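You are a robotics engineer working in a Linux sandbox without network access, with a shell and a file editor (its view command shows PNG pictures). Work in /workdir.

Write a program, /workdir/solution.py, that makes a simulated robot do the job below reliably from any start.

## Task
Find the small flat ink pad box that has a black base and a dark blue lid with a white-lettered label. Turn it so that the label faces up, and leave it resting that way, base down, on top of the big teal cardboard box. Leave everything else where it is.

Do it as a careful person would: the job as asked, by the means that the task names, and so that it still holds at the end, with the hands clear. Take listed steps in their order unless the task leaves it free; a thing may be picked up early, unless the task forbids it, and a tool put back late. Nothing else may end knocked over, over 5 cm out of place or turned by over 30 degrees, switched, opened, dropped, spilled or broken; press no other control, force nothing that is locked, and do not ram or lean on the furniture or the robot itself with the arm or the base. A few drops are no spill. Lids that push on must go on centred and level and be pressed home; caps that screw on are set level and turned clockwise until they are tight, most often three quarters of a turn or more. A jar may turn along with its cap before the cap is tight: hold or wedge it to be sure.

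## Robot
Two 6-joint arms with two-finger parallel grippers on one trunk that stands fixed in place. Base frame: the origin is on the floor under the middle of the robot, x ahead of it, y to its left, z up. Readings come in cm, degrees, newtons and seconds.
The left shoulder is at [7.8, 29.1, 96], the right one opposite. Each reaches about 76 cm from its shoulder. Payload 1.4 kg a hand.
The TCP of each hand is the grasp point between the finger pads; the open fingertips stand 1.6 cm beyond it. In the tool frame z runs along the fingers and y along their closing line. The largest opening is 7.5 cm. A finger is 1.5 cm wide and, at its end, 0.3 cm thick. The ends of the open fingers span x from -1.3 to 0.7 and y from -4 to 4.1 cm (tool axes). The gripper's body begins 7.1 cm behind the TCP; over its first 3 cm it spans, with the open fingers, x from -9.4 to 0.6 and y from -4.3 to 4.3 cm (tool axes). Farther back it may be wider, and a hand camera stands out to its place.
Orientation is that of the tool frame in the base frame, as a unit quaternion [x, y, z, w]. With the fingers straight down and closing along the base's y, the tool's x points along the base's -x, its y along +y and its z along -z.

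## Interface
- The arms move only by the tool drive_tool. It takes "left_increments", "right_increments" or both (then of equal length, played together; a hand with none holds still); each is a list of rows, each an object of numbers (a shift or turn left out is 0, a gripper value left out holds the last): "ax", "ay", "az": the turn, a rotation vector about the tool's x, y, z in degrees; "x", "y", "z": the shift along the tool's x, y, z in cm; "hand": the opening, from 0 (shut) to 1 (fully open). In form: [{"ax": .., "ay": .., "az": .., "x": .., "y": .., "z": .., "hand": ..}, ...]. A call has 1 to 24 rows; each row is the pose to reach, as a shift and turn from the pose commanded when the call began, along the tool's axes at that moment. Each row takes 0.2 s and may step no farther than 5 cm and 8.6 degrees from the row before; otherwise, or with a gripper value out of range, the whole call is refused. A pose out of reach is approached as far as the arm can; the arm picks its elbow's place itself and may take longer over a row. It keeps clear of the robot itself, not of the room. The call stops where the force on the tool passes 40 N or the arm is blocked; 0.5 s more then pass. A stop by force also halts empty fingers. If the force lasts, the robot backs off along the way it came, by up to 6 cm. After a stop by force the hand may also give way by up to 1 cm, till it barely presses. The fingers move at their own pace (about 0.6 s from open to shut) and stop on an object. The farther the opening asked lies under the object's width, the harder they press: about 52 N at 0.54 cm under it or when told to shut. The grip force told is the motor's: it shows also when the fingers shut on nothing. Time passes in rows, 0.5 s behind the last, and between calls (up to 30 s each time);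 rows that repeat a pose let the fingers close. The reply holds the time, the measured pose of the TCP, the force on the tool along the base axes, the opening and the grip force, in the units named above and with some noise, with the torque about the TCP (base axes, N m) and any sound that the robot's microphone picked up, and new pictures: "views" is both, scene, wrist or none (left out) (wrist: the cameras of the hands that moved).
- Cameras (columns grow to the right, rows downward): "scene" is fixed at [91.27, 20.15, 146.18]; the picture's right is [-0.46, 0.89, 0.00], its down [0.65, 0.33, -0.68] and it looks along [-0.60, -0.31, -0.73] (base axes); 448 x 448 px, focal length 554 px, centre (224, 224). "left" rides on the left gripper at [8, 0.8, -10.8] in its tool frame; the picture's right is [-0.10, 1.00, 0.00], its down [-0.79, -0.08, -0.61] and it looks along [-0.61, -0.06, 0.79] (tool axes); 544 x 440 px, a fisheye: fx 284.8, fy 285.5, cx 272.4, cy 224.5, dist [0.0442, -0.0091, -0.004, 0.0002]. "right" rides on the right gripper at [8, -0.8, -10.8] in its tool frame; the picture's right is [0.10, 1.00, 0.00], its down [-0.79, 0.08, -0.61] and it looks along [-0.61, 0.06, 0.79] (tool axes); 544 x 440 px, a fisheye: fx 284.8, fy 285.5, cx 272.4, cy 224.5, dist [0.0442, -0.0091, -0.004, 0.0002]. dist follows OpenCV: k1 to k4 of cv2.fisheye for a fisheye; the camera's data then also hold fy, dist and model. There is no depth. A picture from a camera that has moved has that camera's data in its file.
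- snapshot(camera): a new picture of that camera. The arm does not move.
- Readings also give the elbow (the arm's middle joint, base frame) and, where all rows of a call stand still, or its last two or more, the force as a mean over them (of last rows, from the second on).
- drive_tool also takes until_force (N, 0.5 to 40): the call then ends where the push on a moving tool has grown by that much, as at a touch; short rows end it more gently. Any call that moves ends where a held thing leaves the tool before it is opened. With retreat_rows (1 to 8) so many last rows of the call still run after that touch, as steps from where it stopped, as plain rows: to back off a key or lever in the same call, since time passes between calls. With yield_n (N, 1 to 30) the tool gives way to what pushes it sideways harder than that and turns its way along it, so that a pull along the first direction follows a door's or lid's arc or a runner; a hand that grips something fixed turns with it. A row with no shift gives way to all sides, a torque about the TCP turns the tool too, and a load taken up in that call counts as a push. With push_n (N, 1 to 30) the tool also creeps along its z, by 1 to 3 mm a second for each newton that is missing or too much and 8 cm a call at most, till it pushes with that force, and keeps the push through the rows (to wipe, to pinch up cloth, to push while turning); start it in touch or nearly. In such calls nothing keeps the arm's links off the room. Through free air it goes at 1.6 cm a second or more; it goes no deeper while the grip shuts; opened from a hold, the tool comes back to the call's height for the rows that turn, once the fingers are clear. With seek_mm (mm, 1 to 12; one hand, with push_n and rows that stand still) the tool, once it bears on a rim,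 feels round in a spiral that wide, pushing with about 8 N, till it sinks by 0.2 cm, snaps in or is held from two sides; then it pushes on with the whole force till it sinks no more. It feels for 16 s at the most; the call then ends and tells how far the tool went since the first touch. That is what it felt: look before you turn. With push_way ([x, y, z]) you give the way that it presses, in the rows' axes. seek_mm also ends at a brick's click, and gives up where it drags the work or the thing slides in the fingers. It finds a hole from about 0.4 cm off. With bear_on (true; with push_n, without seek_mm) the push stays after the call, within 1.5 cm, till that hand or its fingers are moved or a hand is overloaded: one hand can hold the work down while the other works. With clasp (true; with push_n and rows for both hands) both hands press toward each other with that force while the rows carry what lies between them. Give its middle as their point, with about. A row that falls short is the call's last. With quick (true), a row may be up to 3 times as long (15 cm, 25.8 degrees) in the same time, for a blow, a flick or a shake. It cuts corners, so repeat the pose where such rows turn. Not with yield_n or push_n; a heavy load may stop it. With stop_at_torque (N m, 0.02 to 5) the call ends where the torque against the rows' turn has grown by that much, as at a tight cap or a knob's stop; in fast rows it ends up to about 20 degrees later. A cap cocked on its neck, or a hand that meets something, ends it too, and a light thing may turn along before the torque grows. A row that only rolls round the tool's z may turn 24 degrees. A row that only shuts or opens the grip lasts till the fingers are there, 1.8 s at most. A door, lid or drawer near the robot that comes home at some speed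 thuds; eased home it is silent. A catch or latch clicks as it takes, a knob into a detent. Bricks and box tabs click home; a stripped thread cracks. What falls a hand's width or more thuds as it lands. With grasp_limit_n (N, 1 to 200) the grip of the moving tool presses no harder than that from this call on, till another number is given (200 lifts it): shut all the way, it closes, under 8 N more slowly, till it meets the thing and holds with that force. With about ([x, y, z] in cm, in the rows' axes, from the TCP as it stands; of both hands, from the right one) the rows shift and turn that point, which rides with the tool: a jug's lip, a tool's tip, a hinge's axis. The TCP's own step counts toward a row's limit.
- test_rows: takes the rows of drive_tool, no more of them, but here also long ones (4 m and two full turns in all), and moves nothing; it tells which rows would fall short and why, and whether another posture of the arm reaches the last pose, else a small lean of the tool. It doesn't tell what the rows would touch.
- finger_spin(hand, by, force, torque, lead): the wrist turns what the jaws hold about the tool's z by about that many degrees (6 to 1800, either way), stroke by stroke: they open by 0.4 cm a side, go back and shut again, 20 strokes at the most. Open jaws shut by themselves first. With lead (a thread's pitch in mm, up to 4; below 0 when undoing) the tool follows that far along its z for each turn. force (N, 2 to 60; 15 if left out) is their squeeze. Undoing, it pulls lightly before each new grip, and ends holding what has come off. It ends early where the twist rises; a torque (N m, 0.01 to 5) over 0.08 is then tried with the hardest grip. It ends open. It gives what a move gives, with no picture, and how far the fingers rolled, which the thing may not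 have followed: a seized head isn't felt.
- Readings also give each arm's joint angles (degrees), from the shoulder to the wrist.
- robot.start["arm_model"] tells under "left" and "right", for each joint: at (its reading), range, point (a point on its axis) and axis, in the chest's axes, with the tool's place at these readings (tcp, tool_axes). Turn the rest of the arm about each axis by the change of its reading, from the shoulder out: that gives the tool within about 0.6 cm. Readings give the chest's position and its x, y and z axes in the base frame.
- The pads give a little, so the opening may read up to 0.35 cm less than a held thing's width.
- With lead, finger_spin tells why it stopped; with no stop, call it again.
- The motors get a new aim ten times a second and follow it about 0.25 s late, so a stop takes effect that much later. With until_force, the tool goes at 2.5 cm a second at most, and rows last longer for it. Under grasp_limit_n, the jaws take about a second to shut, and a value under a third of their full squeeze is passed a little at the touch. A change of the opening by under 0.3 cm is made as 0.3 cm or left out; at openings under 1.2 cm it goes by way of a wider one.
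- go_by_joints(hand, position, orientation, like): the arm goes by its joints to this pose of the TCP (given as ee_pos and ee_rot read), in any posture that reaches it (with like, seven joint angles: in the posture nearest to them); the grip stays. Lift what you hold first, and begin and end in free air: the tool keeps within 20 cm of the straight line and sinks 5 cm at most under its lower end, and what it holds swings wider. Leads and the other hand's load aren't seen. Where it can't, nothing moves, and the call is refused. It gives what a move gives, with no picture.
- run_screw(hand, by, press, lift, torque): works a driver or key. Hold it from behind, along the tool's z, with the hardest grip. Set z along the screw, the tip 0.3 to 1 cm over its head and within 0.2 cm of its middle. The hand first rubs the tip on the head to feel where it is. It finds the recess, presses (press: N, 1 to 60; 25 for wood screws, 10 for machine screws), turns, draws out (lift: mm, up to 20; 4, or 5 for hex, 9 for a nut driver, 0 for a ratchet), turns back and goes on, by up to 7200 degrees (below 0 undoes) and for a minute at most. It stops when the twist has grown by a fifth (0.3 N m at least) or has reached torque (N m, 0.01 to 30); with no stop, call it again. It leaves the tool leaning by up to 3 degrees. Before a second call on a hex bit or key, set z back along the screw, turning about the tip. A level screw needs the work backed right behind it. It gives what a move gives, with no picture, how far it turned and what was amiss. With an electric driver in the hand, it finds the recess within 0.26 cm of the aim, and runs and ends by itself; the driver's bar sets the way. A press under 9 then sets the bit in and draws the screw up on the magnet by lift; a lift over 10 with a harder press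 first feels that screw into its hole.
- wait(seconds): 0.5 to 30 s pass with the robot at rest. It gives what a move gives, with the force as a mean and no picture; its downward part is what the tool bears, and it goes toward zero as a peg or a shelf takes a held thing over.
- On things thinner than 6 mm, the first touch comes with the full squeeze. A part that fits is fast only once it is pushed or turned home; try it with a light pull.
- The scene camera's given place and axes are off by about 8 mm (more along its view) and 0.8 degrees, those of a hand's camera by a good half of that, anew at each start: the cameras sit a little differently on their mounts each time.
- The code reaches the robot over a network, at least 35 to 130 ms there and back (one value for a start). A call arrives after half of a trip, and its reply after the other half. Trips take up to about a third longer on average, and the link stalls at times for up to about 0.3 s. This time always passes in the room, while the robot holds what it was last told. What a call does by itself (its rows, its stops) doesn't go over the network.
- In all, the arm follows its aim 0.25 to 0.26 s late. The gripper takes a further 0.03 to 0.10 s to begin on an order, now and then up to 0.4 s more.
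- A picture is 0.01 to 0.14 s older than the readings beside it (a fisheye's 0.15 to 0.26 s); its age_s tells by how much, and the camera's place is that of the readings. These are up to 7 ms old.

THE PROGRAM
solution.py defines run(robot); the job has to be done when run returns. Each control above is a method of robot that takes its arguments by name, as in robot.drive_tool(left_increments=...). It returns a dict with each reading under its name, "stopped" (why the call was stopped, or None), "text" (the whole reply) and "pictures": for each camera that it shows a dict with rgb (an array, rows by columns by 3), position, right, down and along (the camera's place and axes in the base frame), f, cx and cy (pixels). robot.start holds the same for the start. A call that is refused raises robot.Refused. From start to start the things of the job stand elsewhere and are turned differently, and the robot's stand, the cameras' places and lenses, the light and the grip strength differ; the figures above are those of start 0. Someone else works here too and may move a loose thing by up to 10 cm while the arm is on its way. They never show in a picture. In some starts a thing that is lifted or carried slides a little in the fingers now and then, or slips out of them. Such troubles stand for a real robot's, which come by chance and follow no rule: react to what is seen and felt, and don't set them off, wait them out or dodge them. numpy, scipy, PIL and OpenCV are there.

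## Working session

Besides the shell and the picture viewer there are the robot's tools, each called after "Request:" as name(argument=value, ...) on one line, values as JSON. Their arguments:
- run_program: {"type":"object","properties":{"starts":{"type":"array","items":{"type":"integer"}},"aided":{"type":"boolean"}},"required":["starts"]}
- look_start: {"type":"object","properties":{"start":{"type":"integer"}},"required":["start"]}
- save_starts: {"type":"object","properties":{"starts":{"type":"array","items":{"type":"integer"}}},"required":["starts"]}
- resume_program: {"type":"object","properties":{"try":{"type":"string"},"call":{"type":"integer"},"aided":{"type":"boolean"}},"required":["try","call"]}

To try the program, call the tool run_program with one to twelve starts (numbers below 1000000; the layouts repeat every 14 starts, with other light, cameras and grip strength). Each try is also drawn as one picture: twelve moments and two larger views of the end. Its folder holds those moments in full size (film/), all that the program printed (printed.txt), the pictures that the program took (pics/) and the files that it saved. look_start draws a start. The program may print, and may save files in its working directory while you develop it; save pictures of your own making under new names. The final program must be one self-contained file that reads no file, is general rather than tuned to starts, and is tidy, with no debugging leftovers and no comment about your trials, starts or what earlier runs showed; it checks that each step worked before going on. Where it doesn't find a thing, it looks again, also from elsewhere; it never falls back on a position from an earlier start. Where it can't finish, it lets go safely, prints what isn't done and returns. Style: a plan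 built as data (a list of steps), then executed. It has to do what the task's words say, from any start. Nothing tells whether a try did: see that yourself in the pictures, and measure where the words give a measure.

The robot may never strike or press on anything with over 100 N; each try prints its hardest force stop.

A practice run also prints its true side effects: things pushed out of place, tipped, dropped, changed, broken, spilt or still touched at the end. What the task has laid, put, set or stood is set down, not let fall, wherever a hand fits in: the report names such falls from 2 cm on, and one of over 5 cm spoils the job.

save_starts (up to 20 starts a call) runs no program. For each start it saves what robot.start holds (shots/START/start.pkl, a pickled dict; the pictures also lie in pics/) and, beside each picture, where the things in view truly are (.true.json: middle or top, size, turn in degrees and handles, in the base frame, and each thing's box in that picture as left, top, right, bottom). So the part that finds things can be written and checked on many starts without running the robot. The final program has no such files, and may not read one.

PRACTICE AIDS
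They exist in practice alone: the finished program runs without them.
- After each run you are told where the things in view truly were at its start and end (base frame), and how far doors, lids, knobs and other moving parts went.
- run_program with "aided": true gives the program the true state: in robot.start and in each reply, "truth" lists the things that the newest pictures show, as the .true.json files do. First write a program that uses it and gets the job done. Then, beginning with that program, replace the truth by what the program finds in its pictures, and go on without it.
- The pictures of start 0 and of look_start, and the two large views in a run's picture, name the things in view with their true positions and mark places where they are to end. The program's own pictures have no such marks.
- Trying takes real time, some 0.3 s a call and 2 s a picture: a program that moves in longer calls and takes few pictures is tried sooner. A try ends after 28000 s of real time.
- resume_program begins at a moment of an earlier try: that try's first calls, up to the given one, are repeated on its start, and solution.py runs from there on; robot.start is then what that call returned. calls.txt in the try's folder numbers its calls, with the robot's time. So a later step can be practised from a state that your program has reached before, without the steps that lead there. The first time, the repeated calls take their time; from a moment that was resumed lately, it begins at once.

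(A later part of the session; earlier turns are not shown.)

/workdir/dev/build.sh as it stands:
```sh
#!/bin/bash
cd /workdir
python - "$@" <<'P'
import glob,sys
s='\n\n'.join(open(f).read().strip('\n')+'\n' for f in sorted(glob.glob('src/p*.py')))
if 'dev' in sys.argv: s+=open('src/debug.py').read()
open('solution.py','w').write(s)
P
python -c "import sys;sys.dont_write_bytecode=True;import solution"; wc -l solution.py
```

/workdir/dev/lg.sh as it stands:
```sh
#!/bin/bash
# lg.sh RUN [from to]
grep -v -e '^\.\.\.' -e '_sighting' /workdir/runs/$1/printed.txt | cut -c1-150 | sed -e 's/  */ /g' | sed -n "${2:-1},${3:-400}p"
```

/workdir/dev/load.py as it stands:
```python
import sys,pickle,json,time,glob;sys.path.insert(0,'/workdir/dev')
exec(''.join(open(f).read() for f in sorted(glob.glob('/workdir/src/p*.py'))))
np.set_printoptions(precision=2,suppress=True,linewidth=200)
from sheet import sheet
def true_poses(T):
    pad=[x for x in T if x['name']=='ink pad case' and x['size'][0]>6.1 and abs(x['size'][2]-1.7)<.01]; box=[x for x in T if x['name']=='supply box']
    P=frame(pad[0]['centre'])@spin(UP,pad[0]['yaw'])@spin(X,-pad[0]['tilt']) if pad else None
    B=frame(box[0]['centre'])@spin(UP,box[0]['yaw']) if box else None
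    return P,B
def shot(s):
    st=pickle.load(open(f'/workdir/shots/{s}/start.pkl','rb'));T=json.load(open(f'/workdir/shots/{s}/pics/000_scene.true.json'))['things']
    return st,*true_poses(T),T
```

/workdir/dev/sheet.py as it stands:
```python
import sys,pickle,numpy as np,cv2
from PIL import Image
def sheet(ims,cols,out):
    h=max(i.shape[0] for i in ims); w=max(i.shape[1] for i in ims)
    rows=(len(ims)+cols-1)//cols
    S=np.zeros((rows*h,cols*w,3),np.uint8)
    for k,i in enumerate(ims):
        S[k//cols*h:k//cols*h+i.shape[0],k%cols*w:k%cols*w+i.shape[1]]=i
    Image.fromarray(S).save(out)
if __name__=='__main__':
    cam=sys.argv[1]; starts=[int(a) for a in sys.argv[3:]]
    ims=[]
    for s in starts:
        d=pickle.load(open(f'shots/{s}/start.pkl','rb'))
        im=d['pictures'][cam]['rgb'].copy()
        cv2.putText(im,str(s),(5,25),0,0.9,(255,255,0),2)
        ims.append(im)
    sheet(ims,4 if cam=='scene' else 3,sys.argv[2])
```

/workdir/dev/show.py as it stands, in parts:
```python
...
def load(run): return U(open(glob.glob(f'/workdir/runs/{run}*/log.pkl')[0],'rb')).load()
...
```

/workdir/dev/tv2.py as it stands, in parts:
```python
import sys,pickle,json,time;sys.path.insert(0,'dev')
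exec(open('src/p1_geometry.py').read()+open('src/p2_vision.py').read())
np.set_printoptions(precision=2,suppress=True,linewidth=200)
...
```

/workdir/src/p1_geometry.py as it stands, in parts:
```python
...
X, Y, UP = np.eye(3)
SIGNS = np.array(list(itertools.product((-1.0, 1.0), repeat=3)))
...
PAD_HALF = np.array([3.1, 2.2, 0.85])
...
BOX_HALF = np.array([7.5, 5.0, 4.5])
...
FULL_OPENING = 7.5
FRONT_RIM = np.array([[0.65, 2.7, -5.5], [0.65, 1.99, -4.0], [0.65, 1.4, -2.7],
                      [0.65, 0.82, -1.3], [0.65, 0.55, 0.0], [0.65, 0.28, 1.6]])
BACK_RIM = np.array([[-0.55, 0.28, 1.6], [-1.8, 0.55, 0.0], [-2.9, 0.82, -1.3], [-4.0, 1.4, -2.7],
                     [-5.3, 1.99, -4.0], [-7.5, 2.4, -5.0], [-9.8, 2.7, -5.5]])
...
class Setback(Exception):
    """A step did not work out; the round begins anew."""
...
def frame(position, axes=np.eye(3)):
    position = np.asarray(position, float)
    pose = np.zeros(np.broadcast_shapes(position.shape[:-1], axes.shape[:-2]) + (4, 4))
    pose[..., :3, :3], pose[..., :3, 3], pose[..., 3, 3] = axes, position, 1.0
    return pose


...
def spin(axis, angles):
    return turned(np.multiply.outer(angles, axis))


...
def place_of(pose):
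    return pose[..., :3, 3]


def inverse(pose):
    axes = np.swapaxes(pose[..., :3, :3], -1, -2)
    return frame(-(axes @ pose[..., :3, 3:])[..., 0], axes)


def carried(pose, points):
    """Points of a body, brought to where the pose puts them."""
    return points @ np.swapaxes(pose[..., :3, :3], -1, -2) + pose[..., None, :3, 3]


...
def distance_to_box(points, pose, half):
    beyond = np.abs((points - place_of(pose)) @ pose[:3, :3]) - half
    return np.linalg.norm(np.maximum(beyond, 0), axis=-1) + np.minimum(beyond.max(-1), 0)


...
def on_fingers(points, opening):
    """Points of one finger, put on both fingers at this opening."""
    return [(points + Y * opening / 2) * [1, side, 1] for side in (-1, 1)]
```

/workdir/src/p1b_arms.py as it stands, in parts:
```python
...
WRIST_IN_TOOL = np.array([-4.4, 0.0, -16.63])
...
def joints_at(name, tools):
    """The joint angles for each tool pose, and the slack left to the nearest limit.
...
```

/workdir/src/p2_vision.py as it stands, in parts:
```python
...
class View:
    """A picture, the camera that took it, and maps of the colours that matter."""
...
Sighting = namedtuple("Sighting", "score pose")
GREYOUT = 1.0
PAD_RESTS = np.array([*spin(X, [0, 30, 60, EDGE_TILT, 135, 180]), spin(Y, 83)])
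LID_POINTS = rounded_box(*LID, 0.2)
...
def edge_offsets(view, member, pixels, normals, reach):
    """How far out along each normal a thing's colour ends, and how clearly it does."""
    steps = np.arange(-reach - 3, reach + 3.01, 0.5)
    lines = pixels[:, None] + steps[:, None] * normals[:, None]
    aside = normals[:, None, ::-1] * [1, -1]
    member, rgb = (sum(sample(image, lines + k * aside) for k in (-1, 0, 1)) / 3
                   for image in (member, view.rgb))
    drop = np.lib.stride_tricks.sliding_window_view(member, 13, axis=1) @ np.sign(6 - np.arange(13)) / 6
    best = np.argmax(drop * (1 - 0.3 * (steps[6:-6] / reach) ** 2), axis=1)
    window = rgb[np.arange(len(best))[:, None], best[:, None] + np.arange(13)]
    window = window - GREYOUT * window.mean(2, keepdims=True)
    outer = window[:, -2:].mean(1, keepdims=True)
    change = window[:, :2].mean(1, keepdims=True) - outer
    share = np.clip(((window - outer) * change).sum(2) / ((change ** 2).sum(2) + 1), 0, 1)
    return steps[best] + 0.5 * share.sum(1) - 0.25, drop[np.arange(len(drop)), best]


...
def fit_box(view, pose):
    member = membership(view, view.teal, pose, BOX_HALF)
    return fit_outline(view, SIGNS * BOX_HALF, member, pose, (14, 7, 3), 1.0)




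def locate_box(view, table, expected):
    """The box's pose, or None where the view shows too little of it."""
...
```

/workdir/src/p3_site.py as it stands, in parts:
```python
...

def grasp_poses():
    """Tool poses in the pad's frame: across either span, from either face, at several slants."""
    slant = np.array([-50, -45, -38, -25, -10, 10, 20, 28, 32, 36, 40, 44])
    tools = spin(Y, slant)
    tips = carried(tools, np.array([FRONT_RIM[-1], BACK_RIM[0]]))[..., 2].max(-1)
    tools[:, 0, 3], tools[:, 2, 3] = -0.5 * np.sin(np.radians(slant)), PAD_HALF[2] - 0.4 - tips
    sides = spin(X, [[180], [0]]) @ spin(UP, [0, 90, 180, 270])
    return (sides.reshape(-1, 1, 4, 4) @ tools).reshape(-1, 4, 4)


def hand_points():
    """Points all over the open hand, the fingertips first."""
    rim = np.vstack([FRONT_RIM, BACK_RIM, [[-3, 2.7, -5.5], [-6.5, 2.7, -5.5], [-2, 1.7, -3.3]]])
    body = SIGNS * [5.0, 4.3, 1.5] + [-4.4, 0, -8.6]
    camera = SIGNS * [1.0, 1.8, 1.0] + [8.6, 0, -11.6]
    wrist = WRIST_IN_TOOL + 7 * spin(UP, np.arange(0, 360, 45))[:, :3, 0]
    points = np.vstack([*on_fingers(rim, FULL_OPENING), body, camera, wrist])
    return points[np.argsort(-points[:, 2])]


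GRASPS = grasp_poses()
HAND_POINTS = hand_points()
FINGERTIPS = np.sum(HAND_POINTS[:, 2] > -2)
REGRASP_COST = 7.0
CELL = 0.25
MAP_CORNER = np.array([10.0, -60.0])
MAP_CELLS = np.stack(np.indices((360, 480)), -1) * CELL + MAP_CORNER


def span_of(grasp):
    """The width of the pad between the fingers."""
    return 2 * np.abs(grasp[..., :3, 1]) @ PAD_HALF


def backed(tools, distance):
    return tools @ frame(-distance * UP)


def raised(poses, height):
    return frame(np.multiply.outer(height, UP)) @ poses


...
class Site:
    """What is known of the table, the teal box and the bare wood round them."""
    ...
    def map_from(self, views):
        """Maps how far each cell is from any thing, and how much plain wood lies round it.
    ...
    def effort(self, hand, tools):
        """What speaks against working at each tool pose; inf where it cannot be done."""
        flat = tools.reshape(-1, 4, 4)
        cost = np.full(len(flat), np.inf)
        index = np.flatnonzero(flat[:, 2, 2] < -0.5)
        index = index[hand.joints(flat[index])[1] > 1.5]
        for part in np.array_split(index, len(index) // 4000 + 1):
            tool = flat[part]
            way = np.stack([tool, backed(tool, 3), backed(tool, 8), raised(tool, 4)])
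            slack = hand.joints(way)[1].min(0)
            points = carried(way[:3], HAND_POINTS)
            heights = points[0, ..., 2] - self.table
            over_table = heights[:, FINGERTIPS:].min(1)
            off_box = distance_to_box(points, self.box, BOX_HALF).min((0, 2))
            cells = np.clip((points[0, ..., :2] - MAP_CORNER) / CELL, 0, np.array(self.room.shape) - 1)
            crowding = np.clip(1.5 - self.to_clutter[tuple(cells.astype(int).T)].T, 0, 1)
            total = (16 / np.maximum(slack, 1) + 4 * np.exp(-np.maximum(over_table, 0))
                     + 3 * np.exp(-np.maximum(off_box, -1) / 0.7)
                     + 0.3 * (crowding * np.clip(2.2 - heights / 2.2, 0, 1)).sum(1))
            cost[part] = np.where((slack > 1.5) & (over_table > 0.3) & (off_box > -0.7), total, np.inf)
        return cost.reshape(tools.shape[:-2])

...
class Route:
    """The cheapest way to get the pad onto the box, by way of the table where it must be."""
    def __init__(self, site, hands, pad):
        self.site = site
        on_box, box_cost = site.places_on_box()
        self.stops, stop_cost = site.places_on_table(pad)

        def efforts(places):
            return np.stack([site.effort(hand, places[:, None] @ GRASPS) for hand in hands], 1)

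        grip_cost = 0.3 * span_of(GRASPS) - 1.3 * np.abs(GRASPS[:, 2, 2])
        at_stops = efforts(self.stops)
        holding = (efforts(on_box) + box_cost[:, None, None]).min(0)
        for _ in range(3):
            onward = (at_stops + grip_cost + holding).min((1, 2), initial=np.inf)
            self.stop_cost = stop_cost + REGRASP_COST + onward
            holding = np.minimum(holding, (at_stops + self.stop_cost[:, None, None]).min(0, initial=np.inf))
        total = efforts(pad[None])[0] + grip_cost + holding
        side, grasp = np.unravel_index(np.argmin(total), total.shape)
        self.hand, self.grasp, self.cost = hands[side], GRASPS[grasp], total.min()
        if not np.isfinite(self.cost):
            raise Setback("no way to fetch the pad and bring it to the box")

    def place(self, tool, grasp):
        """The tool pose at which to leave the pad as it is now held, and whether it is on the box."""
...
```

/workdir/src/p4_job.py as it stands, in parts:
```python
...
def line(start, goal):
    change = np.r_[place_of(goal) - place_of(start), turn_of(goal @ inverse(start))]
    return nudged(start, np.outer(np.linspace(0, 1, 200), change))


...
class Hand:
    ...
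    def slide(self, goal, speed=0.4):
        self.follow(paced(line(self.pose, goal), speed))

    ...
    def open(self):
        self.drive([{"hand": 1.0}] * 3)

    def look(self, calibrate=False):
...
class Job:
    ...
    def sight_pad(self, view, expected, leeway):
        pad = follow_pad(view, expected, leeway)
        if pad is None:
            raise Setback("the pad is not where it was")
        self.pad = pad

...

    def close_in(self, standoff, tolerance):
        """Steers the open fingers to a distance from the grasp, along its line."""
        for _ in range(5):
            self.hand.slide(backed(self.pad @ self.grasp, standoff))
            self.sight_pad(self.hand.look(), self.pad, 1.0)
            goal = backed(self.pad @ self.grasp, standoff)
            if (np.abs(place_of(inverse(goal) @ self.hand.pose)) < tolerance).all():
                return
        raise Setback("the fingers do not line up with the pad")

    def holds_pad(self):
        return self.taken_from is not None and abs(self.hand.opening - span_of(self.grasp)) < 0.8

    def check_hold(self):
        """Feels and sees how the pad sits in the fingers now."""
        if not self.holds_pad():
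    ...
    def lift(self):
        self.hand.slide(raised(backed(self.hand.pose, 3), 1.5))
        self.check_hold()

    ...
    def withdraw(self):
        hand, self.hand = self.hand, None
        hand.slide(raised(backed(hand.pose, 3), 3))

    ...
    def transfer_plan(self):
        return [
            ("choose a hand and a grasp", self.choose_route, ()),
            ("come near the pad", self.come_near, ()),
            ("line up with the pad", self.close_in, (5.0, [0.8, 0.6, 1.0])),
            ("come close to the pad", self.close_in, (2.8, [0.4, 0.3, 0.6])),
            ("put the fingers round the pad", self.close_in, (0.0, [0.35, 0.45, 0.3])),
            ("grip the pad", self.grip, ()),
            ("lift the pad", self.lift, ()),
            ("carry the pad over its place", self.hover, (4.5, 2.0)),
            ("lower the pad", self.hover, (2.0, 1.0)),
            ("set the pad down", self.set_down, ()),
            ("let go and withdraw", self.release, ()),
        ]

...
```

View /workdir/shots/10/pics/000_scene.png

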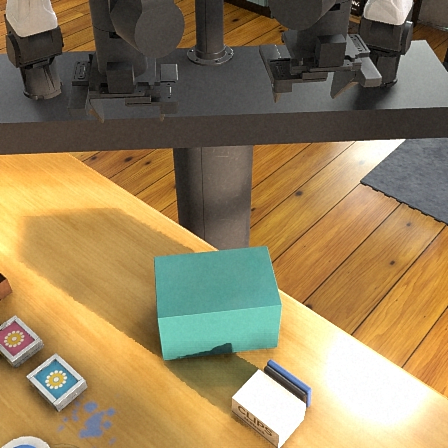

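```bash
cd /workdir && dev/lg.sh 009_start10 1 110; ls runs/009_start10 runs/009_start10/film; python - <<'E'
exec(open('dev/load.py').read())
for s in range(14):
    st,P,B,T=shot(s)
    print(s, place_of(P), np.degrees(np.arctan2(P[1,2],P[0,2])).round(), 'box', place_of(B), np.degrees(np.arctan2(B[1,0],B[0,0])).round())
for s in (10,24,38,3,17,31):
    st,P,B,T=shot(s)
    print(s, place_of(P), np.degrees(np.arctan2(P[1,2],P[0,2])).round(), 'box', place_of(B), np.degrees(np.arctan2(B[1,0],B[0,0])).round(), st['chest position'])
E
```

```text
find the box and the pad
 4 fit_box 0.63 [50.8 -2.1 78.3] tilt 0.9 yaw 88 | true [50.5, -1.8, 79.5] 0 94
 6 fit_box 1.00 [50.5 -1.2 78.8] tilt 2.2 yaw 91 | true [50.5, -1.8, 79.5] 0 94
 6 fit_pad 1.00 [62.3 5.6 76.8] tilt 82.9 yaw 43 | true [61.8, 6.1, 77.2] 83 45
choose a hand and a grasp
 route left sag [-1.9 1.7 -0. ] cost 14.2 slant 32 span 6.2 stops 5760 table 74.5 1.3s
come near the pad
 8 fit_pad 1.00 [62.2 5.7 77.1] tilt 85.9 yaw 42 | true [61.8, 6.1, 77.2] 83 45
line up with the pad
 slide [ 1.16 -0.06 2.71] miss [ 0.77 -0.14 -0.11] 0.8 19.9
 10 fit_pad 1.00 [62.2 5.6 77.2] tilt 85.8 yaw 42 | true [61.8, 6.1, 77.2] 83 45
 slide [-0.92 0.05 0.1 ] miss [-0.01 0.16 0.08] 0.3 21.7
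 12 fit_pad 1.00 [62.1 5.5 77.2] tilt 85.6 yaw 42 | true [61.8, 6.1, 77.2] 83 45
come close to the pad
 slide [-0.05 -0.3 2.18] miss [-0.48 0.18 -0.19] 0.9 23.9
 14 fit_pad 1.00 [62.2 5.5 77.2] tilt 85.5 yaw 42 | true [61.8, 6.1, 77.2] 83 45
 slide [ 0.46 -0.11 0.17] miss [-0.08 0.06 0.01] 0.4 25.7
 16 fit_pad 1.00 [62.2 5.5 77.2] tilt 85.2 yaw 42 | true [61.8, 6.1, 77.2] 83 45
put the fingers round the pad
 slide [ 0.04 -0.04 2.82] miss [-0.89 0.13 -0.2 ] 0.9 28.2
 18 fit_pad 1.00 [62.3 5.5 77.2] tilt 84.9 yaw 42 | true [61.8, 6.1, 77.2] 83 45
 slide [ 0.89 -0.07 0.28] miss [-0.8 0.05 -0.12] 1.2 30.0
 20 fit_pad 1.00 [62.3 5.5 77.1] tilt 84.4 yaw 41 | true [61.8, 6.1, 77.2] 83 45
 slide [ 0.84 -0.03 0.13] miss [-0.73 0.09 -0.08] 1.2 31.8
 22 fit_pad 1.00 [62.3 5.6 77.1] tilt 83.9 yaw 41 | true [61.8, 6.1, 77.2] 83 45
 slide [ 0.78 -0.05 0.09] miss [-0.49 0.1 -0.06] 0.8 33.7
 24 fit_pad 1.00 [62.2 5.6 77.1] tilt 83.6 yaw 41 | true [61.8, 6.1, 77.2] 83 45
 slide [ 0.48 -0.14 0.03] miss [-0.33 0.22 -0.01] 0.7 35.5
 26 fit_pad 0.98 [62.3 5.6 77.1] tilt 83.3 yaw 41 | true [61.8, 6.1, 77.2] 83 45
grip the pad
 27 ['grasp_limit_n'] 38.3 [61.36, 6.63, 76.91] 6.12 27.8 [-0.4, 1.2, 4.4]
lift the pad
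 slide [-1.16 0.02 -3.95] miss [ 2.99 -0.89 1.21] 4.1 40.1
 29 fit_pad 0.83 [59.8 7.4 77.3] tilt 78.7 yaw 43 | true [58.9, 7.7, 77.3] 79 44
carry the pad over its place
 place True [50.3 -1.6 84.6] tilt 0.0 yaw 175 on box [0. 0. 0.9] slack 7.8 gap 19.1 142 grasp [ 0.13 -0.45 1.63] slant 32
 32 fit_pad 0.99 [50.5 -1.3 90.3] tilt 1.1 yaw 174 | true [50.7, -0.7, 90.3] 5 178
 32 fit_box 0.83 [50. -4.5 79.6] tilt 2.1 yaw 86 | true [50.4, -3.5, 79.5] 0 90
 place True [50.1 -2.9 84.9] tilt 0.0 yaw 170 on box [ 1.2 -0. 0.9] slack 11.0 gap 1.9 5 grasp [-0.07 -0.35 1.15] slant 32
lower the pad
 place True [50.1 -2.9 84.9] tilt 0.0 yaw 170 on box [ 1.2 -0. 0.9] slack 11.0 gap 3.8 5 grasp [-0.07 -0.35 1.15] slant 32
 slide [-0.45 0.3 3.77] miss [ 0.19 -0.06 -0.26] 1.0 52.9
 34 fit_pad 1.00 [50.1 -2.9 87.1] tilt 1.8 yaw 172 | true [50.4, -2.4, 87.1] 2 175
 34 fit_box 0.99 [50.1 -4.1 79.5] tilt 1.1 yaw 87 | true [50.4, -3.5, 79.5] 0 90
 place True [50.1 -2.8 84.8] tilt 0.0 yaw 171 on box [ 1.2 -0. 0.8] slack 11.3 gap 0.3 2 grasp [-0.03 -0.35 1.24] slant 32
set the pad down
 35 ['push_n', 'push_way'] 57.3 [50.24, -3.62, 86.17] 6.12 27.3 [0.3, 0.1, 3.4]
 36 fit_pad 1.00 [50.4 -3.3 84.9] tilt 2.7 yaw 171 | true [50.7, -2.8, 85.0] 3 175
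let go and withdraw
 slide [ 1.62 -0.18 -5.52] miss [-1.14 0.71 2.06] 2.7 61.7
find the box and the pad
 41 fit_box 0.81 [49.7 -3.2 78.3] tilt 1.6 yaw 86 | true [50.3, -3.5, 79.5] 0 90
 47 fit_box 0.75 [51.1 -2.3 79.2] tilt 5.4 yaw 90 | true [50.3, -3.5, 79.5] 0 90
 47 fit_pad 1.00 [49.7 -2. 84.3] tilt 4.7 yaw 174 | true [50.3, -2.8, 84.8] 0 175
draw the hands clear
Done: the ink pad lies label up on the teal box.
calls 48 clock [95.4]
runs/009_start10:
calls.txt
film
film.png
log.pkl
pics
printed.txt
solution.py

runs/009_start10/film:
00_0s.png
01_1s.png
02_17s.png
03_22s.png
04_34s.png
05_40s.png
06_53s.png
07_58s.png
08_76s.png
09_81s.png
10_95s.png
11_95s.png
0 [43.4 12.3 77.2] -135.0 box [ 65.8 -12.1  79.5] 45.0
1 [64.4 13.  77.2] 180.0 box [ 58.9 -11.8  79.5] -31.0
2 [65.4  9.6 77.2] 135.0 box [47.4 -7.7 79.5] -107.0
3 [61.8 -1.  77.2] 135.0 box [51.2 -7.6 79.5] 158.0
4 [65.4  9.6 77.2] 135.0 box [57.6 -3.9 79.5] 53.0
5 [65.4  2.5 77.2] 135.0 box [ 52.5 -18.2  79.5] 62.0
6 [65.4  9.6 77.2] 135.0 box [44.3 -1.3 79.5] 110.0
7 [58.3  9.6 77.2] 135.0 box [44.7 -6.9 79.5] -4.0
8 [58.3  2.5 77.2] 135.0 box [46.5 -8.7 79.5] 156.0
9 [58.3  9.6 77.2] 135.0 box [46.5 -5.9 79.5] 6.0
10 [61.8  6.1 77.2] 135.0 box [50.5 -1.8 79.5] -86.0
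11 [65.4  9.6 77.2] 135.0 box [46.8 -6.1 79.5] -6.0
12 [65.4  2.5 77.2] 135.0 box [ 49.6 -15.   79.5] 143.0
13 [61.8  6.1 77.2] 135.0 box [44.7 -0.7 79.5] -119.0
10 [61.8  6.1 77.2] 135.0 box [50.5 -1.8 79.5] -86.0 [-0.0, -0.0, 96.0]
24 [61.8  6.1 77.2] 135.0 box [50.5 -1.8 79.5] -86.0 [0.0, 0.0, 96.0]
38 [61.8  6.1 77.2] 135.0 box [50.5 -1.8 79.5] -86.0 [0.02, 0.0, 95.99]
3 [61.8 -1.  77.2] 135.0 box [51.2 -7.6 79.5] 158.0 [0.01, 0.0, 95.99]
17 [61.8 -1.  77.2] 135.0 box [51.2 -7.6 79.5] 158.0 [-0.01, -0.01, 96.01]
31 [61.8 -1.  77.2] 135.0 box [51.2 -7.6 79.5] 158.0 [-0.01, 0.0, 95.98]
```

```bash
cd /workdir && time python dev/tight.py 2>&1 | head -60
```

```text
layout 10  clearance gap area slack b up phi psi op
[[-1.09  0.65  3.48 28.92 36.    0.    0.    0.    7.5 ]]
[[-0.75  0.4   1.72 16.14 44.    1.8   0.    0.    7.  ]
 [-0.79  0.65  1.72 16.14 44.    1.8   0.    0.    7.5 ]]
5
[[-0.28  0.33  1.4  12.98 44.    1.8  -5.    0.    7.  ]
 [-0.3   0.57  1.   22.21 36.    1.8  -5.    4.    7.5 ]
 [-0.35  0.58  1.04 10.58 44.    1.8  -5.    4.    7.5 ]]
10
[[  0.01   0.51   0.8    6.85  44.     1.8  -10.     4.     7.5 ]
 [ -0.03   0.52   0.92   9.8   44.     1.8  -10.     0.     7.5 ]
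 [ -0.07   0.51   0.68  18.84  36.     1.8  -10.     4.     7.5 ]]
15
[[  0.51   0.45   0.52   6.64  44.     1.8  -15.     0.     7.5 ]
 [  0.46   0.43   0.6    9.86  44.     1.8  -15.    -4.     7.5 ]
 [  0.3    0.37   1.08   3.96  44.     1.2  -15.     4.     7.5 ]]
20
[[  0.51   0.45   0.52   6.64  44.     1.8  -15.     0.     7.5 ]
 [  0.46   0.43   0.6    9.86  44.     1.8  -15.    -4.     7.5 ]
 [  0.3    0.37   1.08   3.96  44.     1.2  -15.     4.     7.5 ]]
layout 3  clearance gap area slack b up phi psi op
[[ 0.06  0.65  3.48 18.6  36.    0.    0.    0.    7.5 ]]
[[ 0.67  0.4   1.72 17.43 36.    1.8   0.    0.    7.  ]
 [ 0.55  0.4   2.44 17.85 36.    1.2   0.    0.    7.  ]]
5
[[ 1.19  0.34  1.32 15.34 36.    1.8  -5.    0.    7.  ]
 [ 1.12  0.57  1.   13.21 36.    1.8  -5.    4.    7.5 ]
 [ 1.06  0.55  1.64 13.72 36.    1.2  -5.    4.    7.5 ]]
10
[[  1.3    0.51   0.68  10.62  36.     1.8  -10.     4.     7.5 ]
 [  1.29   0.46   1.32  11.22  36.     1.2  -10.     4.     7.5 ]
 [  1.28   0.41   1.88  11.79  36.     0.6  -10.     4.     7.5 ]]
15
[[  1.4    0.37   1.     8.74  36.     1.2  -15.     4.     7.5 ]
 [  1.38   0.45   0.48  11.19  36.     1.8  -15.     0.     7.5 ]
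 [  1.34   0.45   0.52  13.98  36.     1.8  -15.    -4.     7.5 ]]
20
[[  1.4    0.37   1.     8.74  36.     1.2  -15.     4.     7.5 ]
 [  1.38   0.45   0.48  11.19  36.     1.8  -15.     0.     7.5 ]
 [  1.34   0.45   0.52  13.98  36.     1.8  -15.    -4.     7.5 ]]
layout 13  clearance gap area slack b up phi psi op
[[ 1.86  0.65  3.48 28.92 36.    0.    0.    0.    7.5 ]]
[[ 2.12  0.4   1.72 27.75 36.    1.8   0.    0.    7.  ]
 [ 2.11  0.4   3.48 28.92 36.    0.    0.    0.    7.  ]]
layout 4  clearance gap area slack b up phi psi op
[[ 1.96  0.65  3.48 18.59 36.    0.    0.    0.    7.5 ]]
[[ 2.66  0.4   1.72 17.47 36.    1.8   0.    0.    7.  ]
 [ 2.48  0.4   1.72  6.23 44.    1.8   0.    0.    7.  ]]
layout 8  clearance gap area slack b up phi psi op
[[ 4.71  0.65  3.48 37.09 36.    0.    0.    0.    7.5 ]]
[[ 5.35  0.4   1.72 35.89 36.    1.8   0.    0.    7.  ]
 [ 5.21  0.4   2.44 36.32 36.    1.2   0.    0.    7.  ]]
real	0m3.618s
user	0m3.635s
sys	0m0.074s
```

```bash
cd /workdir && python - <<'E'
import re
p='src/p3_site.py';s=open(p).read()
old=s[s.index('def grasp_poses():'):s.index('GRASPS = grasp_poses()')]
new='''def grasp_poses():
    """Tool poses in the pad's frame, and what speaks against each.

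    They go across either span, from either face, at several slants. For tight spots there are
    also grasps nearer to an edge and a little askew, which swing one finger's thick root aside.
    """
    def slanted(slants):
        tools = spin(Y, slants)
        tips = carried(tools, np.array([FRONT_RIM[-1], BACK_RIM[0]]))[..., 2].max(-1)
        tools[:, 0, 3], tools[:, 2, 3] = -0.5 * np.sin(np.radians(slants)), PAD_HALF[2] - 0.4 - tips
        return tools

    sides = spin(X, [[180], [0]]) @ spin(UP, [0, 90, 180, 270])
    square = slanted([-50, -45, -38, -25, -10, 10, 20, 28, 32, 36, 40, 44])
    groups = [(0.0, sides.reshape(-1, 1, 4, 4) @ square)]
    for cost, shift, skew in ((1.3, 0.7, 6), (3.0, 1.4, 10)):
        tools = frame(-shift * X) @ spin(UP, [[-skew], [skew]]) @ slanted([36, 42])
        groups.append((cost, sides[0, 1::2, None, None] @ tools))
    grasps = np.concatenate([tools.reshape(-1, 4, 4) for _, tools in groups])
    costs = np.concatenate([np.full(tools.size // 16, cost) for cost, tools in groups])
    return grasps, costs + 0.3 * span_of(grasps) - 1.3 * np.abs(grasps[:, 2, 2])


def span_of(grasp):
    """The width of the pad between the fingers."""
    return 2 * PAD_HALF[np.abs(grasp[..., :3, 1]).argmax(-1)]


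def hand_points():
    """Points all over the open hand, the fingertips first."""
    skin = np.linspace(FRONT_RIM[::-1], np.delete(BACK_RIM, -2, 0), 8).reshape(-1, 3)
    body = SIGNS * [5.0, 4.3, 1.5] + [-4.4, 0, -8.6]
    camera = SIGNS * [1.0, 1.8, 1.0] + [8.6, 0, -11.6]
    wrist = WRIST_IN_TOOL + 7 * spin(UP, np.arange(0, 360, 45))[:, :3, 0]
    points = np.vstack([*on_fingers(skin, FULL_OPENING), BACK_RIM[-2] + Y * FULL_OPENING / 2,
                        body, camera, wrist])
    return points[np.argsort(-points[:, 2])]


'''
new=new.replace('''    points = np.vstack([*on_fingers(skin, FULL_OPENING), BACK_RIM[-2] + Y * FULL_OPENING / 2,
                        body, camera, wrist])''','''    points = np.vstack([*on_fingers(skin, FULL_OPENING), body, camera, wrist])''')
s=s.replace(old,new)
s=s.replace('GRASPS = grasp_poses()','GRASPS, GRASP_COSTS = grasp_poses()')
s=s.replace('''def span_of(grasp):
    """The width of the pad between the fingers."""
    return 2 * np.abs(grasp[..., :3, 1]) @ PAD_HALF


''','')
s=s.replace("        grip_cost = 0.3 * span_of(GRASPS) - 1.3 * np.abs(GRASPS[:, 2, 2])\n","").replace('grip_cost','GRASP_COSTS')
s=s.replace("way = np.stack([tool, backed(tool, 3), backed(tool, 8), raised(tool, 4)])","way = np.stack([tool, backed(tool, 2), backed(tool, 4.5), backed(tool, 8), raised(tool, 4)])")
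s=s.replace("points = carried(way[:3], HAND_POINTS)","points = carried(way[:-1], HAND_POINTS)")
s=s.replace("+ 0.3 * (crowding","+ 0.1 * (crowding").replace("(off_box > -0.7)","(off_box > -1.3)").replace("np.maximum(off_box, -1) / 0.7","np.maximum(off_box, -1.3) / 0.7")
open(p,'w').write(s)
E
cat > dev/rt.py <<'E'
# route choice on true layouts
exec(open('/workdir/dev/load.py').read())
class H:
    def __init__(s,n): s.name=n
    def joints(s,t): return joints_at(s.name,t)
hands=[H('left'),H('right')]
for s in map(int,sys.argv[1:]):
    st,P,B,T=shot(s);site=Site();site.box=B;site.box_found=True
    site.map_from([View(st['pictures']['scene'])])
    site.to_clutter=np.maximum(site.to_clutter,0)
    t=time.time();r=Route(site,hands,P);t=time.time()-t
    k=np.argmin(np.abs(GRASPS-r.grasp).sum((1,2)));G=P@r.grasp
    off=min(distance_to_box(carried(backed(G,d),HAND_POINTS),B,BOX_HALF).min() for d in np.arange(0,8,.25))
    tool,on=r.place(raised(G,3),r.grasp)
    print(s,r.hand.name,k,'cost %.1f'%r.cost,'slant %.0f'%np.degrees(np.arcsin(r.grasp[2,0])),place_of(r.grasp),'off %.2f'%off,'slack %.1f'%r.hand.joints(G)[1],'on box',on,'%.1fs'%t)
E
python dev/rt.py 0 1 2 3 4 5 6 7 8 9 10 11 12 13
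```

```text
0 right 47 cost 11.5 slant 44 [ 0.   -0.35  1.08] off 21.64 slack 38.2 on box True 4.5s
1 left 45 cost 21.1 slant 36 [ 0.   -0.29  1.17] off 10.21 slack 30.5 on box False 3.6s
2 left 45 cost 8.5 slant 36 [ 0.   -0.29  1.17] off 9.82 slack 18.6 on box True 7.0s
3 left 108 cost 12.2 slant 36 [ 0.05 -1.69  1.17] off 1.14 slack 14.0 on box True 12.1s
4 left 103 cost 14.3 slant 42 [-0.03 -1.03  1.11] off 1.20 slack 13.9 on box True 10.2s
5 left 45 cost 18.1 slant 36 [ 0.   -0.29  1.17] off 11.07 slack 10.7 on box False 6.0s
6 left 45 cost 6.4 slant 36 [ 0.   -0.29  1.17] off 8.72 slack 18.6 on box True 12.9s
7 left 46 cost 6.1 slant 40 [ 0.   -0.32  1.13] off 7.68 slack 40.8 on box True 10.4s
8 left 46 cost 7.5 slant 40 [ 0.   -0.32  1.13] off 4.54 slack 31.4 on box True 11.5s
9 left 47 cost 6.9 slant 44 [ 0.   -0.35  1.08] off 5.20 slack 35.0 on box True 5.9s
10 left 108 cost 12.8 slant 36 [ 0.05 -1.69  1.17] off -0.24 slack 22.9 on box True 7.0s
11 left 45 cost 8.3 slant 36 [ 0.   -0.29  1.17] off 9.53 slack 18.6 on box True 11.1s
12 left 102 cost 14.4 slant 36 [-0.03 -0.99  1.17] off 11.51 slack 13.1 on box True 8.2s
13 left 46 cost 6.6 slant 40 [ 0.   -0.32  1.13] off 1.86 slack 23.4 on box True 13.5s
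```

```bash
cd /workdir && python - <<'E'
p='src/p3_site.py';s=open(p).read()
old=s[s.index("            way = np.stack([tool, backed(tool, 2)"):s.index("        return cost.reshape(tools.shape[:-2])")]
new='''            way = np.stack([tool, backed(tool, 2), backed(tool, 4.5), backed(tool, 8), raised(tool, 4)])
            slack = hand.joints(way)[1].min(0)
            points = carried(tool, HAND_POINTS)
            heights = points[..., 2] - self.table
            over_table = heights[:, FINGERTIPS:].min(1)
            off_box = distance_to_box(points, self.box, BOX_HALF).min(1)
            near = (off_box < 6) & (off_box > -1.3) & (slack > 1.5)
            off_box[near] = distance_to_box(carried(way[:-1, near], HAND_POINTS),
                                            self.box, BOX_HALF).min((0, 2))
            cells = np.clip((points[..., :2] - MAP_CORNER) / CELL, 0, np.array(self.room.shape) - 1)
            crowding = np.clip(1.5 - self.to_clutter[tuple(cells.astype(int).T)].T, 0, 1)
            total = (16 / np.maximum(slack, 1) + 4 * np.exp(-np.maximum(over_table, 0))
                     + 3 * np.exp(-np.maximum(off_box, -1.3) / 0.7)
                     + 0.1 * (crowding * np.clip(2.2 - heights / 2.2, 0, 1)).sum(1))
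            cost[part] = np.where((slack > 1.5) & (over_table > 0.3) & (off_box > -1.3), total, np.inf)
'''
s=s.replace(old,new).replace("((1.3, 0.7, 6), (3.0, 1.4, 10))","((2.0, 0.7, 6), (5.0, 1.4, 10))")
open(p,'w').write(s)

p='src/p4_job.py';s=open(p).read()
old=s[s.index("    def close_in(self, standoff, tolerance):"):s.index("    def holds_pad(self):")]
new='''    def close_in(self, standoff, tolerance):
        """Steers the open fingers to a distance from the grasp, along its line.

        The tolerance is along the pad's face, between the fingers, and through the pad.
        """
        axes = [0, 1, 2] if abs(self.grasp[1, 1]) > 0.7 else [1, 0, 2]
        for slack in (1.0, 1.0, 1.3, 2.0):
            self.hand.slide(self.pad @ backed(self.grasp, standoff))
            self.sight_pad(self.hand.look(), self.pad, 1.0)
            miss = place_of(inverse(self.pad) @ self.hand.pose - backed(self.grasp, standoff))
            if (np.abs(miss[axes]) < slack * np.array(tolerance)).all():
                return
        raise Setback("the fingers do not line up with the pad")

'''
s=s.replace(old,new)
s=s.replace("(5.0, [0.8, 0.6, 1.0])","(5.0, [0.9, 0.6, 0.9])").replace("(2.8, [0.4, 0.3, 0.6])","(2.8, [0.5, 0.3, 0.5])").replace("(0.0, [0.35, 0.45, 0.3])","(0.0, [0.45, 0.45, 0.3])")
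s=s.replace("hand.slide(raised(backed(hand.pose, 3), 3))","hand.slide(raised(hand.pose, 5))")
s=s.replace("self.hand.slide(raised(backed(self.hand.pose, 3), 1.5))","self.hand.slide(raised(backed(self.hand.pose, 1.5), 3.0))")
open(p,'w').write(s)
p='src/p2_vision.py';s=open(p).read()
s=s.replace("GREYOUT = 1.0\n","").replace("window - GREYOUT * window","window - window").replace("(14, 7, 3), 1.0)\n\n\n\n\n","(14, 7, 3), 1.0)\n\n\n")
open(p,'w').write(s)
E
python dev/rt.py 0 1 3 4 5 10 12 13; dev/build.sh dev; nproc
```

```text
0 right 47 cost 11.5 slant 44 [ 0.   -0.35  1.08] off 21.64 slack 38.2 on box True 2.4s
1 left 45 cost 21.1 slant 36 [ 0.   -0.29  1.17] off 10.21 slack 30.5 on box False 2.5s
3 left 45 cost 12.4 slant 36 [ 0.   -0.29  1.17] off 0.20 slack 18.6 on box True 7.0s
4 left 103 cost 15.0 slant 42 [-0.03 -1.03  1.11] off 1.20 slack 13.9 on box True 4.7s
5 left 45 cost 18.1 slant 36 [ 0.   -0.29  1.17] off 11.07 slack 10.7 on box False 5.3s
10 left 108 cost 14.8 slant 36 [ 0.05 -1.69  1.17] off -0.24 slack 22.9 on box True 4.7s
12 left 102 cost 15.1 slant 36 [-0.03 -0.99  1.17] off 11.51 slack 13.1 on box True 5.3s
13 left 46 cost 6.6 slant 40 [ 0.   -0.32  1.13] off 1.86 slack 23.4 on box True 9.2s
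1182 solution.py
2
```

Request:
run_program(starts=[24,38,17,18,26,6], aided=true)

```text
start 24: the program ran to its end; ended at 74 s after 35 calls; force stops 0; side effects: none; picture: runs/010_start24/film.png
truly, at the start (base frame, cm): ink pad case middle [61.8, 6.1, 77.2], turned 45.0 degrees; supply box middle [50.5, -1.8, 79.5], turned -86.0 degrees; kraft gift box middle [42.4, -36.8, 76.5], turned -135.0 degrees; filled resin mould middle [52.3, -28.3, 75.8], turned -135.0 degrees; filled resin mould middle [58.7, -21.9, 75.8], turned -135.0 degrees; wooden plaque middle [34.0, -45.9, 75.6], turned -135.0 degrees; clip box middle [64.3, 3.6, 76.7], turned 45.0 degrees; separated paint bottle middle [42.1, -49.1, 80.0], turned -135.0 degrees; separated paint bottle middle [48.8, -48.8, 80.0], turned -135.0 degrees
truly, at the end (base frame, cm): ink pad case middle [50.4, -1.8, 84.8], turned -64.0 degrees; supply box middle [50.5, -2.8, 79.5], turned -87.0 degrees; wooden plaque middle [34.0, -45.9, 75.6], turned -135.0 degrees; gift box lid middle [26.5, -55.5, 76.0], turned -135.0 degrees; separated paint bottle middle [42.1, -49.1, 80.0], turned -135.0 degrees; kraft gift box middle [42.4, -36.8, 76.5], turned -135.0 degrees; separated paint bottle middle [48.8, -48.8, 80.0], turned -135.0 degrees; wooden rosette middle [31.8, -61.5, 75.4], turned -135.0 degrees; badge front middle [17.0, -63.6, 75.4], turned -135.0 degrees; filled resin mould middle [52.3, -28.3, 75.8], turned -135.0 degrees; badge front middle [21.2, -67.9, 75.4], turned -135.0 degrees; badge back middle [11.3, -69.3, 75.3], turned -135.0 degrees
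................................................................................................................................................................................................................................................................................................................................................................................................................................................................................................................................................................................................................................................................................................................................................................................................................................................................................................................................................................................................................................................................................................................................................................................................................................................................................................................................................................................................................................................................................................................................................................................................................................................................................................................................................................................................................................................................................................................................................................................................................................................................................................................................................................................................................................................................................................................................................................................................................................................................................................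.............................................................................
calls 35 clock [74.4]

start 38: the program ran to its end; ended at 71 s after 33 calls; force stops 0; side effects: none; picture: runs/010_start38/film.png
truly, at the start (base frame, cm): ink pad case middle [61.8, 6.1, 77.2], turned 45.0 degrees; supply box middle [50.5, -1.8, 79.5], turned -86.0 degrees; kraft gift box middle [42.4, -36.8, 76.5], turned -135.0 degrees; filled resin mould middle [52.3, -28.3, 75.8], turned -135.0 degrees; filled resin mould middle [58.7, -21.9, 75.8], turned -135.0 degrees; clip box middle [64.3, 3.6, 76.7], turned 45.0 degrees; wooden plaque middle [34.0, -45.9, 75.6], turned -135.0 degrees; ink pad case middle [70.3, 27.3, 75.8], turned -45.0 degrees; separated paint bottle middle [42.1, -49.1, 80.0], turned -135.0 degrees; separated paint bottle middle [48.8, -48.8, 80.0], turned -135.0 degrees
truly, at the end (base frame, cm): ink pad case middle [50.0, -1.8, 84.8], turned -65.0 degrees; supply box middle [50.2, -2.5, 79.5], turned -88.0 degrees; wooden plaque middle [34.0, -45.9, 75.6], turned -135.0 degrees; gift box lid middle [26.5, -55.5, 76.0], turned -135.0 degrees; separated paint bottle middle [42.1, -49.1, 80.0], turned -135.0 degrees; kraft gift box middle [42.4, -36.8, 76.5], turned -135.0 degrees; separated paint bottle middle [48.8, -48.8, 80.0], turned -135.0 degrees; wooden rosette middle [31.8, -61.5, 75.4], turned -135.0 degrees; badge front middle [17.0, -63.6, 75.4], turned -135.0 degrees; filled resin mould middle [52.3, -28.3, 75.8], turned -135.0 degrees; badge front middle [21.2, -67.9, 75.4], turned -135.0 degrees; badge back middle [11.3, -69.3, 75.3], turned -135.0 degrees
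................................................................................................................................................................................................................................................................................................................................................................................................................................................................................................................................................................................................................................................................................................................................................................................................................................................................................................................................................................................................................................................................................................................................................................................................................................................................................................................................................................................................................................................................................................................................................................................................................................................................................................................................................................................................................................................................................................................................................................................................................................................................................................................................................................................................................................................................................................................................................................................................................................................................................................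.............................................................................
calls 33 clock [70.6]

start 17: the program ran to its end; ended at 75 s after 35 calls; force stops 0; side effects: none; picture: runs/010_start17/film.png
truly, at the start (base frame, cm): ink pad case middle [61.8, -1.0, 77.2], turned 45.0 degrees; supply box middle [51.2, -7.6, 79.5], turned 158.0 degrees; filled resin mould middle [52.3, -35.4, 75.8], turned -135.0 degrees; kraft gift box middle [42.4, -43.8, 76.5], turned -135.0 degrees; filled resin mould middle [58.7, -29.0, 75.8], turned -135.0 degrees; wooden plaque middle [33.9, -53.0, 75.6], turned -135.0 degrees; clip box middle [64.3, -3.5, 76.7], turned 45.0 degrees; separated paint bottle middle [42.1, -56.2, 80.0], turned -135.0 degrees; separated paint bottle middle [48.8, -55.9, 80.0], turned -135.0 degrees; paint dish middle [68.9, -31.5, 75.5], turned -45.0 degrees
truly, at the end (base frame, cm): ink pad case middle [50.3, -7.4, 84.8], turned -72.0 degrees; supply box middle [51.2, -7.4, 79.5], turned 157.0 degrees; wooden plaque middle [33.9, -53.0, 75.6], turned -135.0 degrees; kraft gift box middle [42.4, -43.8, 76.5], turned -135.0 degrees; separated paint bottle middle [42.1, -56.2, 80.0], turned -135.0 degrees; gift box lid middle [26.5, -62.6, 76.0], turned -135.0 degrees; filled resin mould middle [52.3, -35.4, 75.8], turned -135.0 degrees; separated paint bottle middle [48.8, -55.9, 80.0], turned -135.0 degrees; wooden rosette middle [31.8, -68.6, 75.4], turned -135.0 degrees; badge front middle [17.0, -70.7, 75.4], turned -135.0 degrees
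................................................................................................................................................................................................................................................................................................................................................................................................................................................................................................................................................................................................................................................................................................................................................................................................................................................................................................................................................................................................................................................................................................................................................................................................................................................................................................................................................................................................................................................................................................................................................................................................................................................................................................................................................................................................................................................................................................................................................................................................................................................................................................................................................................................................................................................................................................................................................................................................................................................................................................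.............................................................................
calls 35 clock [75.2]

start 18: the program ran to its end; ended at 79 s after 35 calls; force stops 0; side effects: none; picture: runs/010_start18/film.png
truly, at the start (base frame, cm): ink pad case middle [65.4, 9.6, 77.2], turned 45.0 degrees; supply box middle [57.6, -3.9, 79.5], turned 53.0 degrees; kraft gift box middle [46.0, -33.2, 76.5], turned -135.0 degrees; filled resin mould middle [55.9, -24.7, 75.8], turned -135.0 degrees; clip box middle [67.9, 7.1, 76.7], turned 45.0 degrees; wooden plaque middle [37.5, -42.4, 75.6], turned -135.0 degrees
truly, at the end (base frame, cm): ink pad case middle [57.4, -4.8, 84.8], turned -66.0 degrees; supply box middle [57.6, -3.7, 79.5], turned 54.0 degrees; wooden plaque middle [37.5, -42.4, 75.6], turned -135.0 degrees; gift box lid middle [30.1, -52.0, 76.0], turned -135.0 degrees; separated paint bottle middle [45.6, -45.6, 80.0], turned -135.0 degrees; kraft gift box middle [46.0, -33.2, 76.5], turned -135.0 degrees; badge front middle [20.5, -60.1, 75.4], turned -135.0 degrees; wooden rosette middle [35.4, -58.0, 75.4], turned -135.0 degrees; separated paint bottle middle [52.3, -45.3, 80.0], turned -135.0 degrees; badge front middle [24.7, -64.3, 75.4], turned -135.0 degrees; badge back middle [14.8, -65.8, 75.3], turned -135.0 degrees; badge front middle [29.0, -68.6, 75.4], turned -135.0 degrees; badge back middle [19.1, -70.0, 75.3], turned -135.0 degrees; filled resin mould middle [55.9, -24.7, 75.8], turned -135.0 degrees; glue gun trigger middle [48.0, -67.8, 84.2], slid to -0.0 (shut 0.0, open 1.4); glue gun base power switch middle [45.1, -64.9, 76.6], turned to -7.0 degrees (shut -7.0, open 7.0)
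truly, parts that move: glue gun trigger slides from 0 (shut) to 14 (open) mm: -0 at the start, -0 to -0 on the way, -0 at the end; resin lamp start button slides from 0 (shut) to 2 (open) mm: -0 at the start, -0 to -0 on the way, -0 at the end; resin lamp power switch turns from -7 (shut) to 7 (open) degrees: -7 at the start, -7 to -7 on the way, -7 at the end; glue gun base power switch turns from -7 (shut) to 7 (open) degrees: -7 at the start, -7 to -7 on the way, -7 at the end
..........................................................................................................................................................................................................................................................................................................................................................................................................................................................................................................................................................................................................................................................................................................................................................................................................................................................................................................................................................................................................................................................................................................................................................................................................................................................................................................................................................................................................................................................................................................................................................................................................................................................................................................................................................................................................................................................................................................................................................................................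...................................................................................................................................................................................................................................................................................................................................................................................................................................................................................................................................................................................
calls 35 clock [78.9]

start 26: the program ran to its end; ended at 74 s after 33 calls; force stops 0; side effects: none; picture: runs/010_start26/film.png
truly, at the start (base frame, cm): ink pad case middle [65.4, 2.5, 77.2], turned 45.0 degrees; supply box middle [49.6, -15.1, 79.5], turned 143.0 degrees; kraft gift box middle [46.0, -40.3, 76.5], turned -135.0 degrees; filled resin mould middle [55.9, -31.8, 75.8], turned -135.0 degrees; wooden plaque middle [37.5, -49.5, 75.6], turned -135.0 degrees; filled resin mould middle [62.2, -25.5, 75.8], turned -135.0 degrees; separated paint bottle middle [45.6, -52.7, 80.0], turned -135.0 degrees; separated paint bottle middle [52.3, -52.3, 80.0], turned -135.0 degrees; gift box lid middle [30.1, -59.0, 76.0], turned -135.0 degrees; paint dish middle [72.5, -27.9, 75.5], turned -45.0 degrees
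truly, at the end (base frame, cm): ink pad case middle [48.0, -13.8, 84.8], turned -74.0 degrees; supply box middle [49.6, -14.9, 79.5], turned 142.0 degrees; wooden plaque middle [37.5, -49.5, 75.6], turned -135.0 degrees; gift box lid middle [30.1, -59.0, 76.0], turned -135.0 degrees; kraft gift box middle [46.0, -40.3, 76.5], turned -135.0 degrees; separated paint bottle middle [45.6, -52.7, 80.0], turned -135.0 degrees; separated paint bottle middle [52.3, -52.3, 80.0], turned -135.0 degrees; badge front middle [20.5, -67.2, 75.4], turned -135.0 degrees; wooden rosette middle [35.4, -65.1, 75.4], turned -135.0 degrees; filled resin mould middle [55.9, -31.8, 75.8], turned -135.0 degrees; badge front middle [24.7, -71.4, 75.4], turned -135.0 degrees
....................................................................................................................................................................................................................................................................................................................................................................................................................................................................................................................................................................................................................................................................................................................................................................................................................................................................................................................................................................................................................................................................................................................................................................................................................................................................................................................................................................................................................................................................................................................................................................................................................................................................................................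.........................................................................................................................................................................................................................................................................................................................................................................................................................................................................................................................................................................................................................................................................................................................................................................................................................................................................
calls 33 clock [73.6]

start 6: the program ran to its end; ended at 71 s after 32 calls; force stops 0; side effects: none; picture: runs/010_start6/film.png
truly, at the start (base frame, cm): ink pad case middle [65.4, 9.6, 77.2], turned 45.0 degrees; supply box middle [44.3, -1.3, 79.5], turned 110.0 degrees; kraft gift box middle [46.0, -33.2, 76.5], turned -135.0 degrees; filled resin mould middle [55.9, -24.7, 75.8], turned -135.0 degrees; ink pad case middle [68.0, 17.1, 75.8], turned -45.0 degrees; clip box middle [67.9, 7.1, 76.7], turned 45.0 degrees
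truly, at the end (base frame, cm): ink pad case middle [44.8, -1.4, 84.8], turned -58.0 degrees; supply box middle [44.3, -1.3, 79.5], turned 110.0 degrees; gift box lid middle [30.1, -52.0, 76.0], turned -135.0 degrees; wooden plaque middle [37.5, -42.4, 75.6], turned -135.0 degrees; separated paint bottle middle [45.6, -45.6, 80.0], turned -135.0 degrees; badge front middle [20.5, -60.1, 75.4], turned -135.0 degrees; kraft gift box middle [46.0, -33.2, 76.5], turned -135.0 degrees; wooden rosette middle [35.4, -58.0, 75.4], turned -135.0 degrees; badge front middle [24.8, -64.3, 75.4], turned -135.0 degrees; separated paint bottle middle [52.3, -45.2, 80.0], turned -135.0 degrees; badge back middle [14.9, -65.8, 75.3], turned -135.0 degrees; badge front middle [29.0, -68.6, 75.4], turned -135.0 degrees; badge back middle [19.1, -70.0, 75.3], turned -135.0 degrees; glue gun trigger middle [48.0, -67.8, 84.2], slid to -0.0 (shut 0.0, open 1.4); glue gun base power switch middle [45.1, -64.9, 76.6], turned to -7.0 degrees (shut -7.0, open 7.0)
truly, parts that move: glue gun trigger slides from 0 (shut) to 14 (open) mm: -0 at the start, -0 to -0 on the way, -0 at the end; glue gun base power switch turns from -7 (shut) to 7 (open) degrees: -7 at the start, -7 to -7 on the way, -7 at the end
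................................................................................................................................................................................................................................................................................................................................................................................................................................................................................................................................................................................................................................................................................................................................................................................................................................................................................................................................................................................................................................................................................................................................................................................................................................................................................................................................................................................................................................................................................................................................................................................................................................................................................................................................................................................................................................................................................................................................................................................................................................................................................................................................................................................................................................................................................................................................................................................................................................................................................................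.............................................................................
calls 32 clock [71.1]
```

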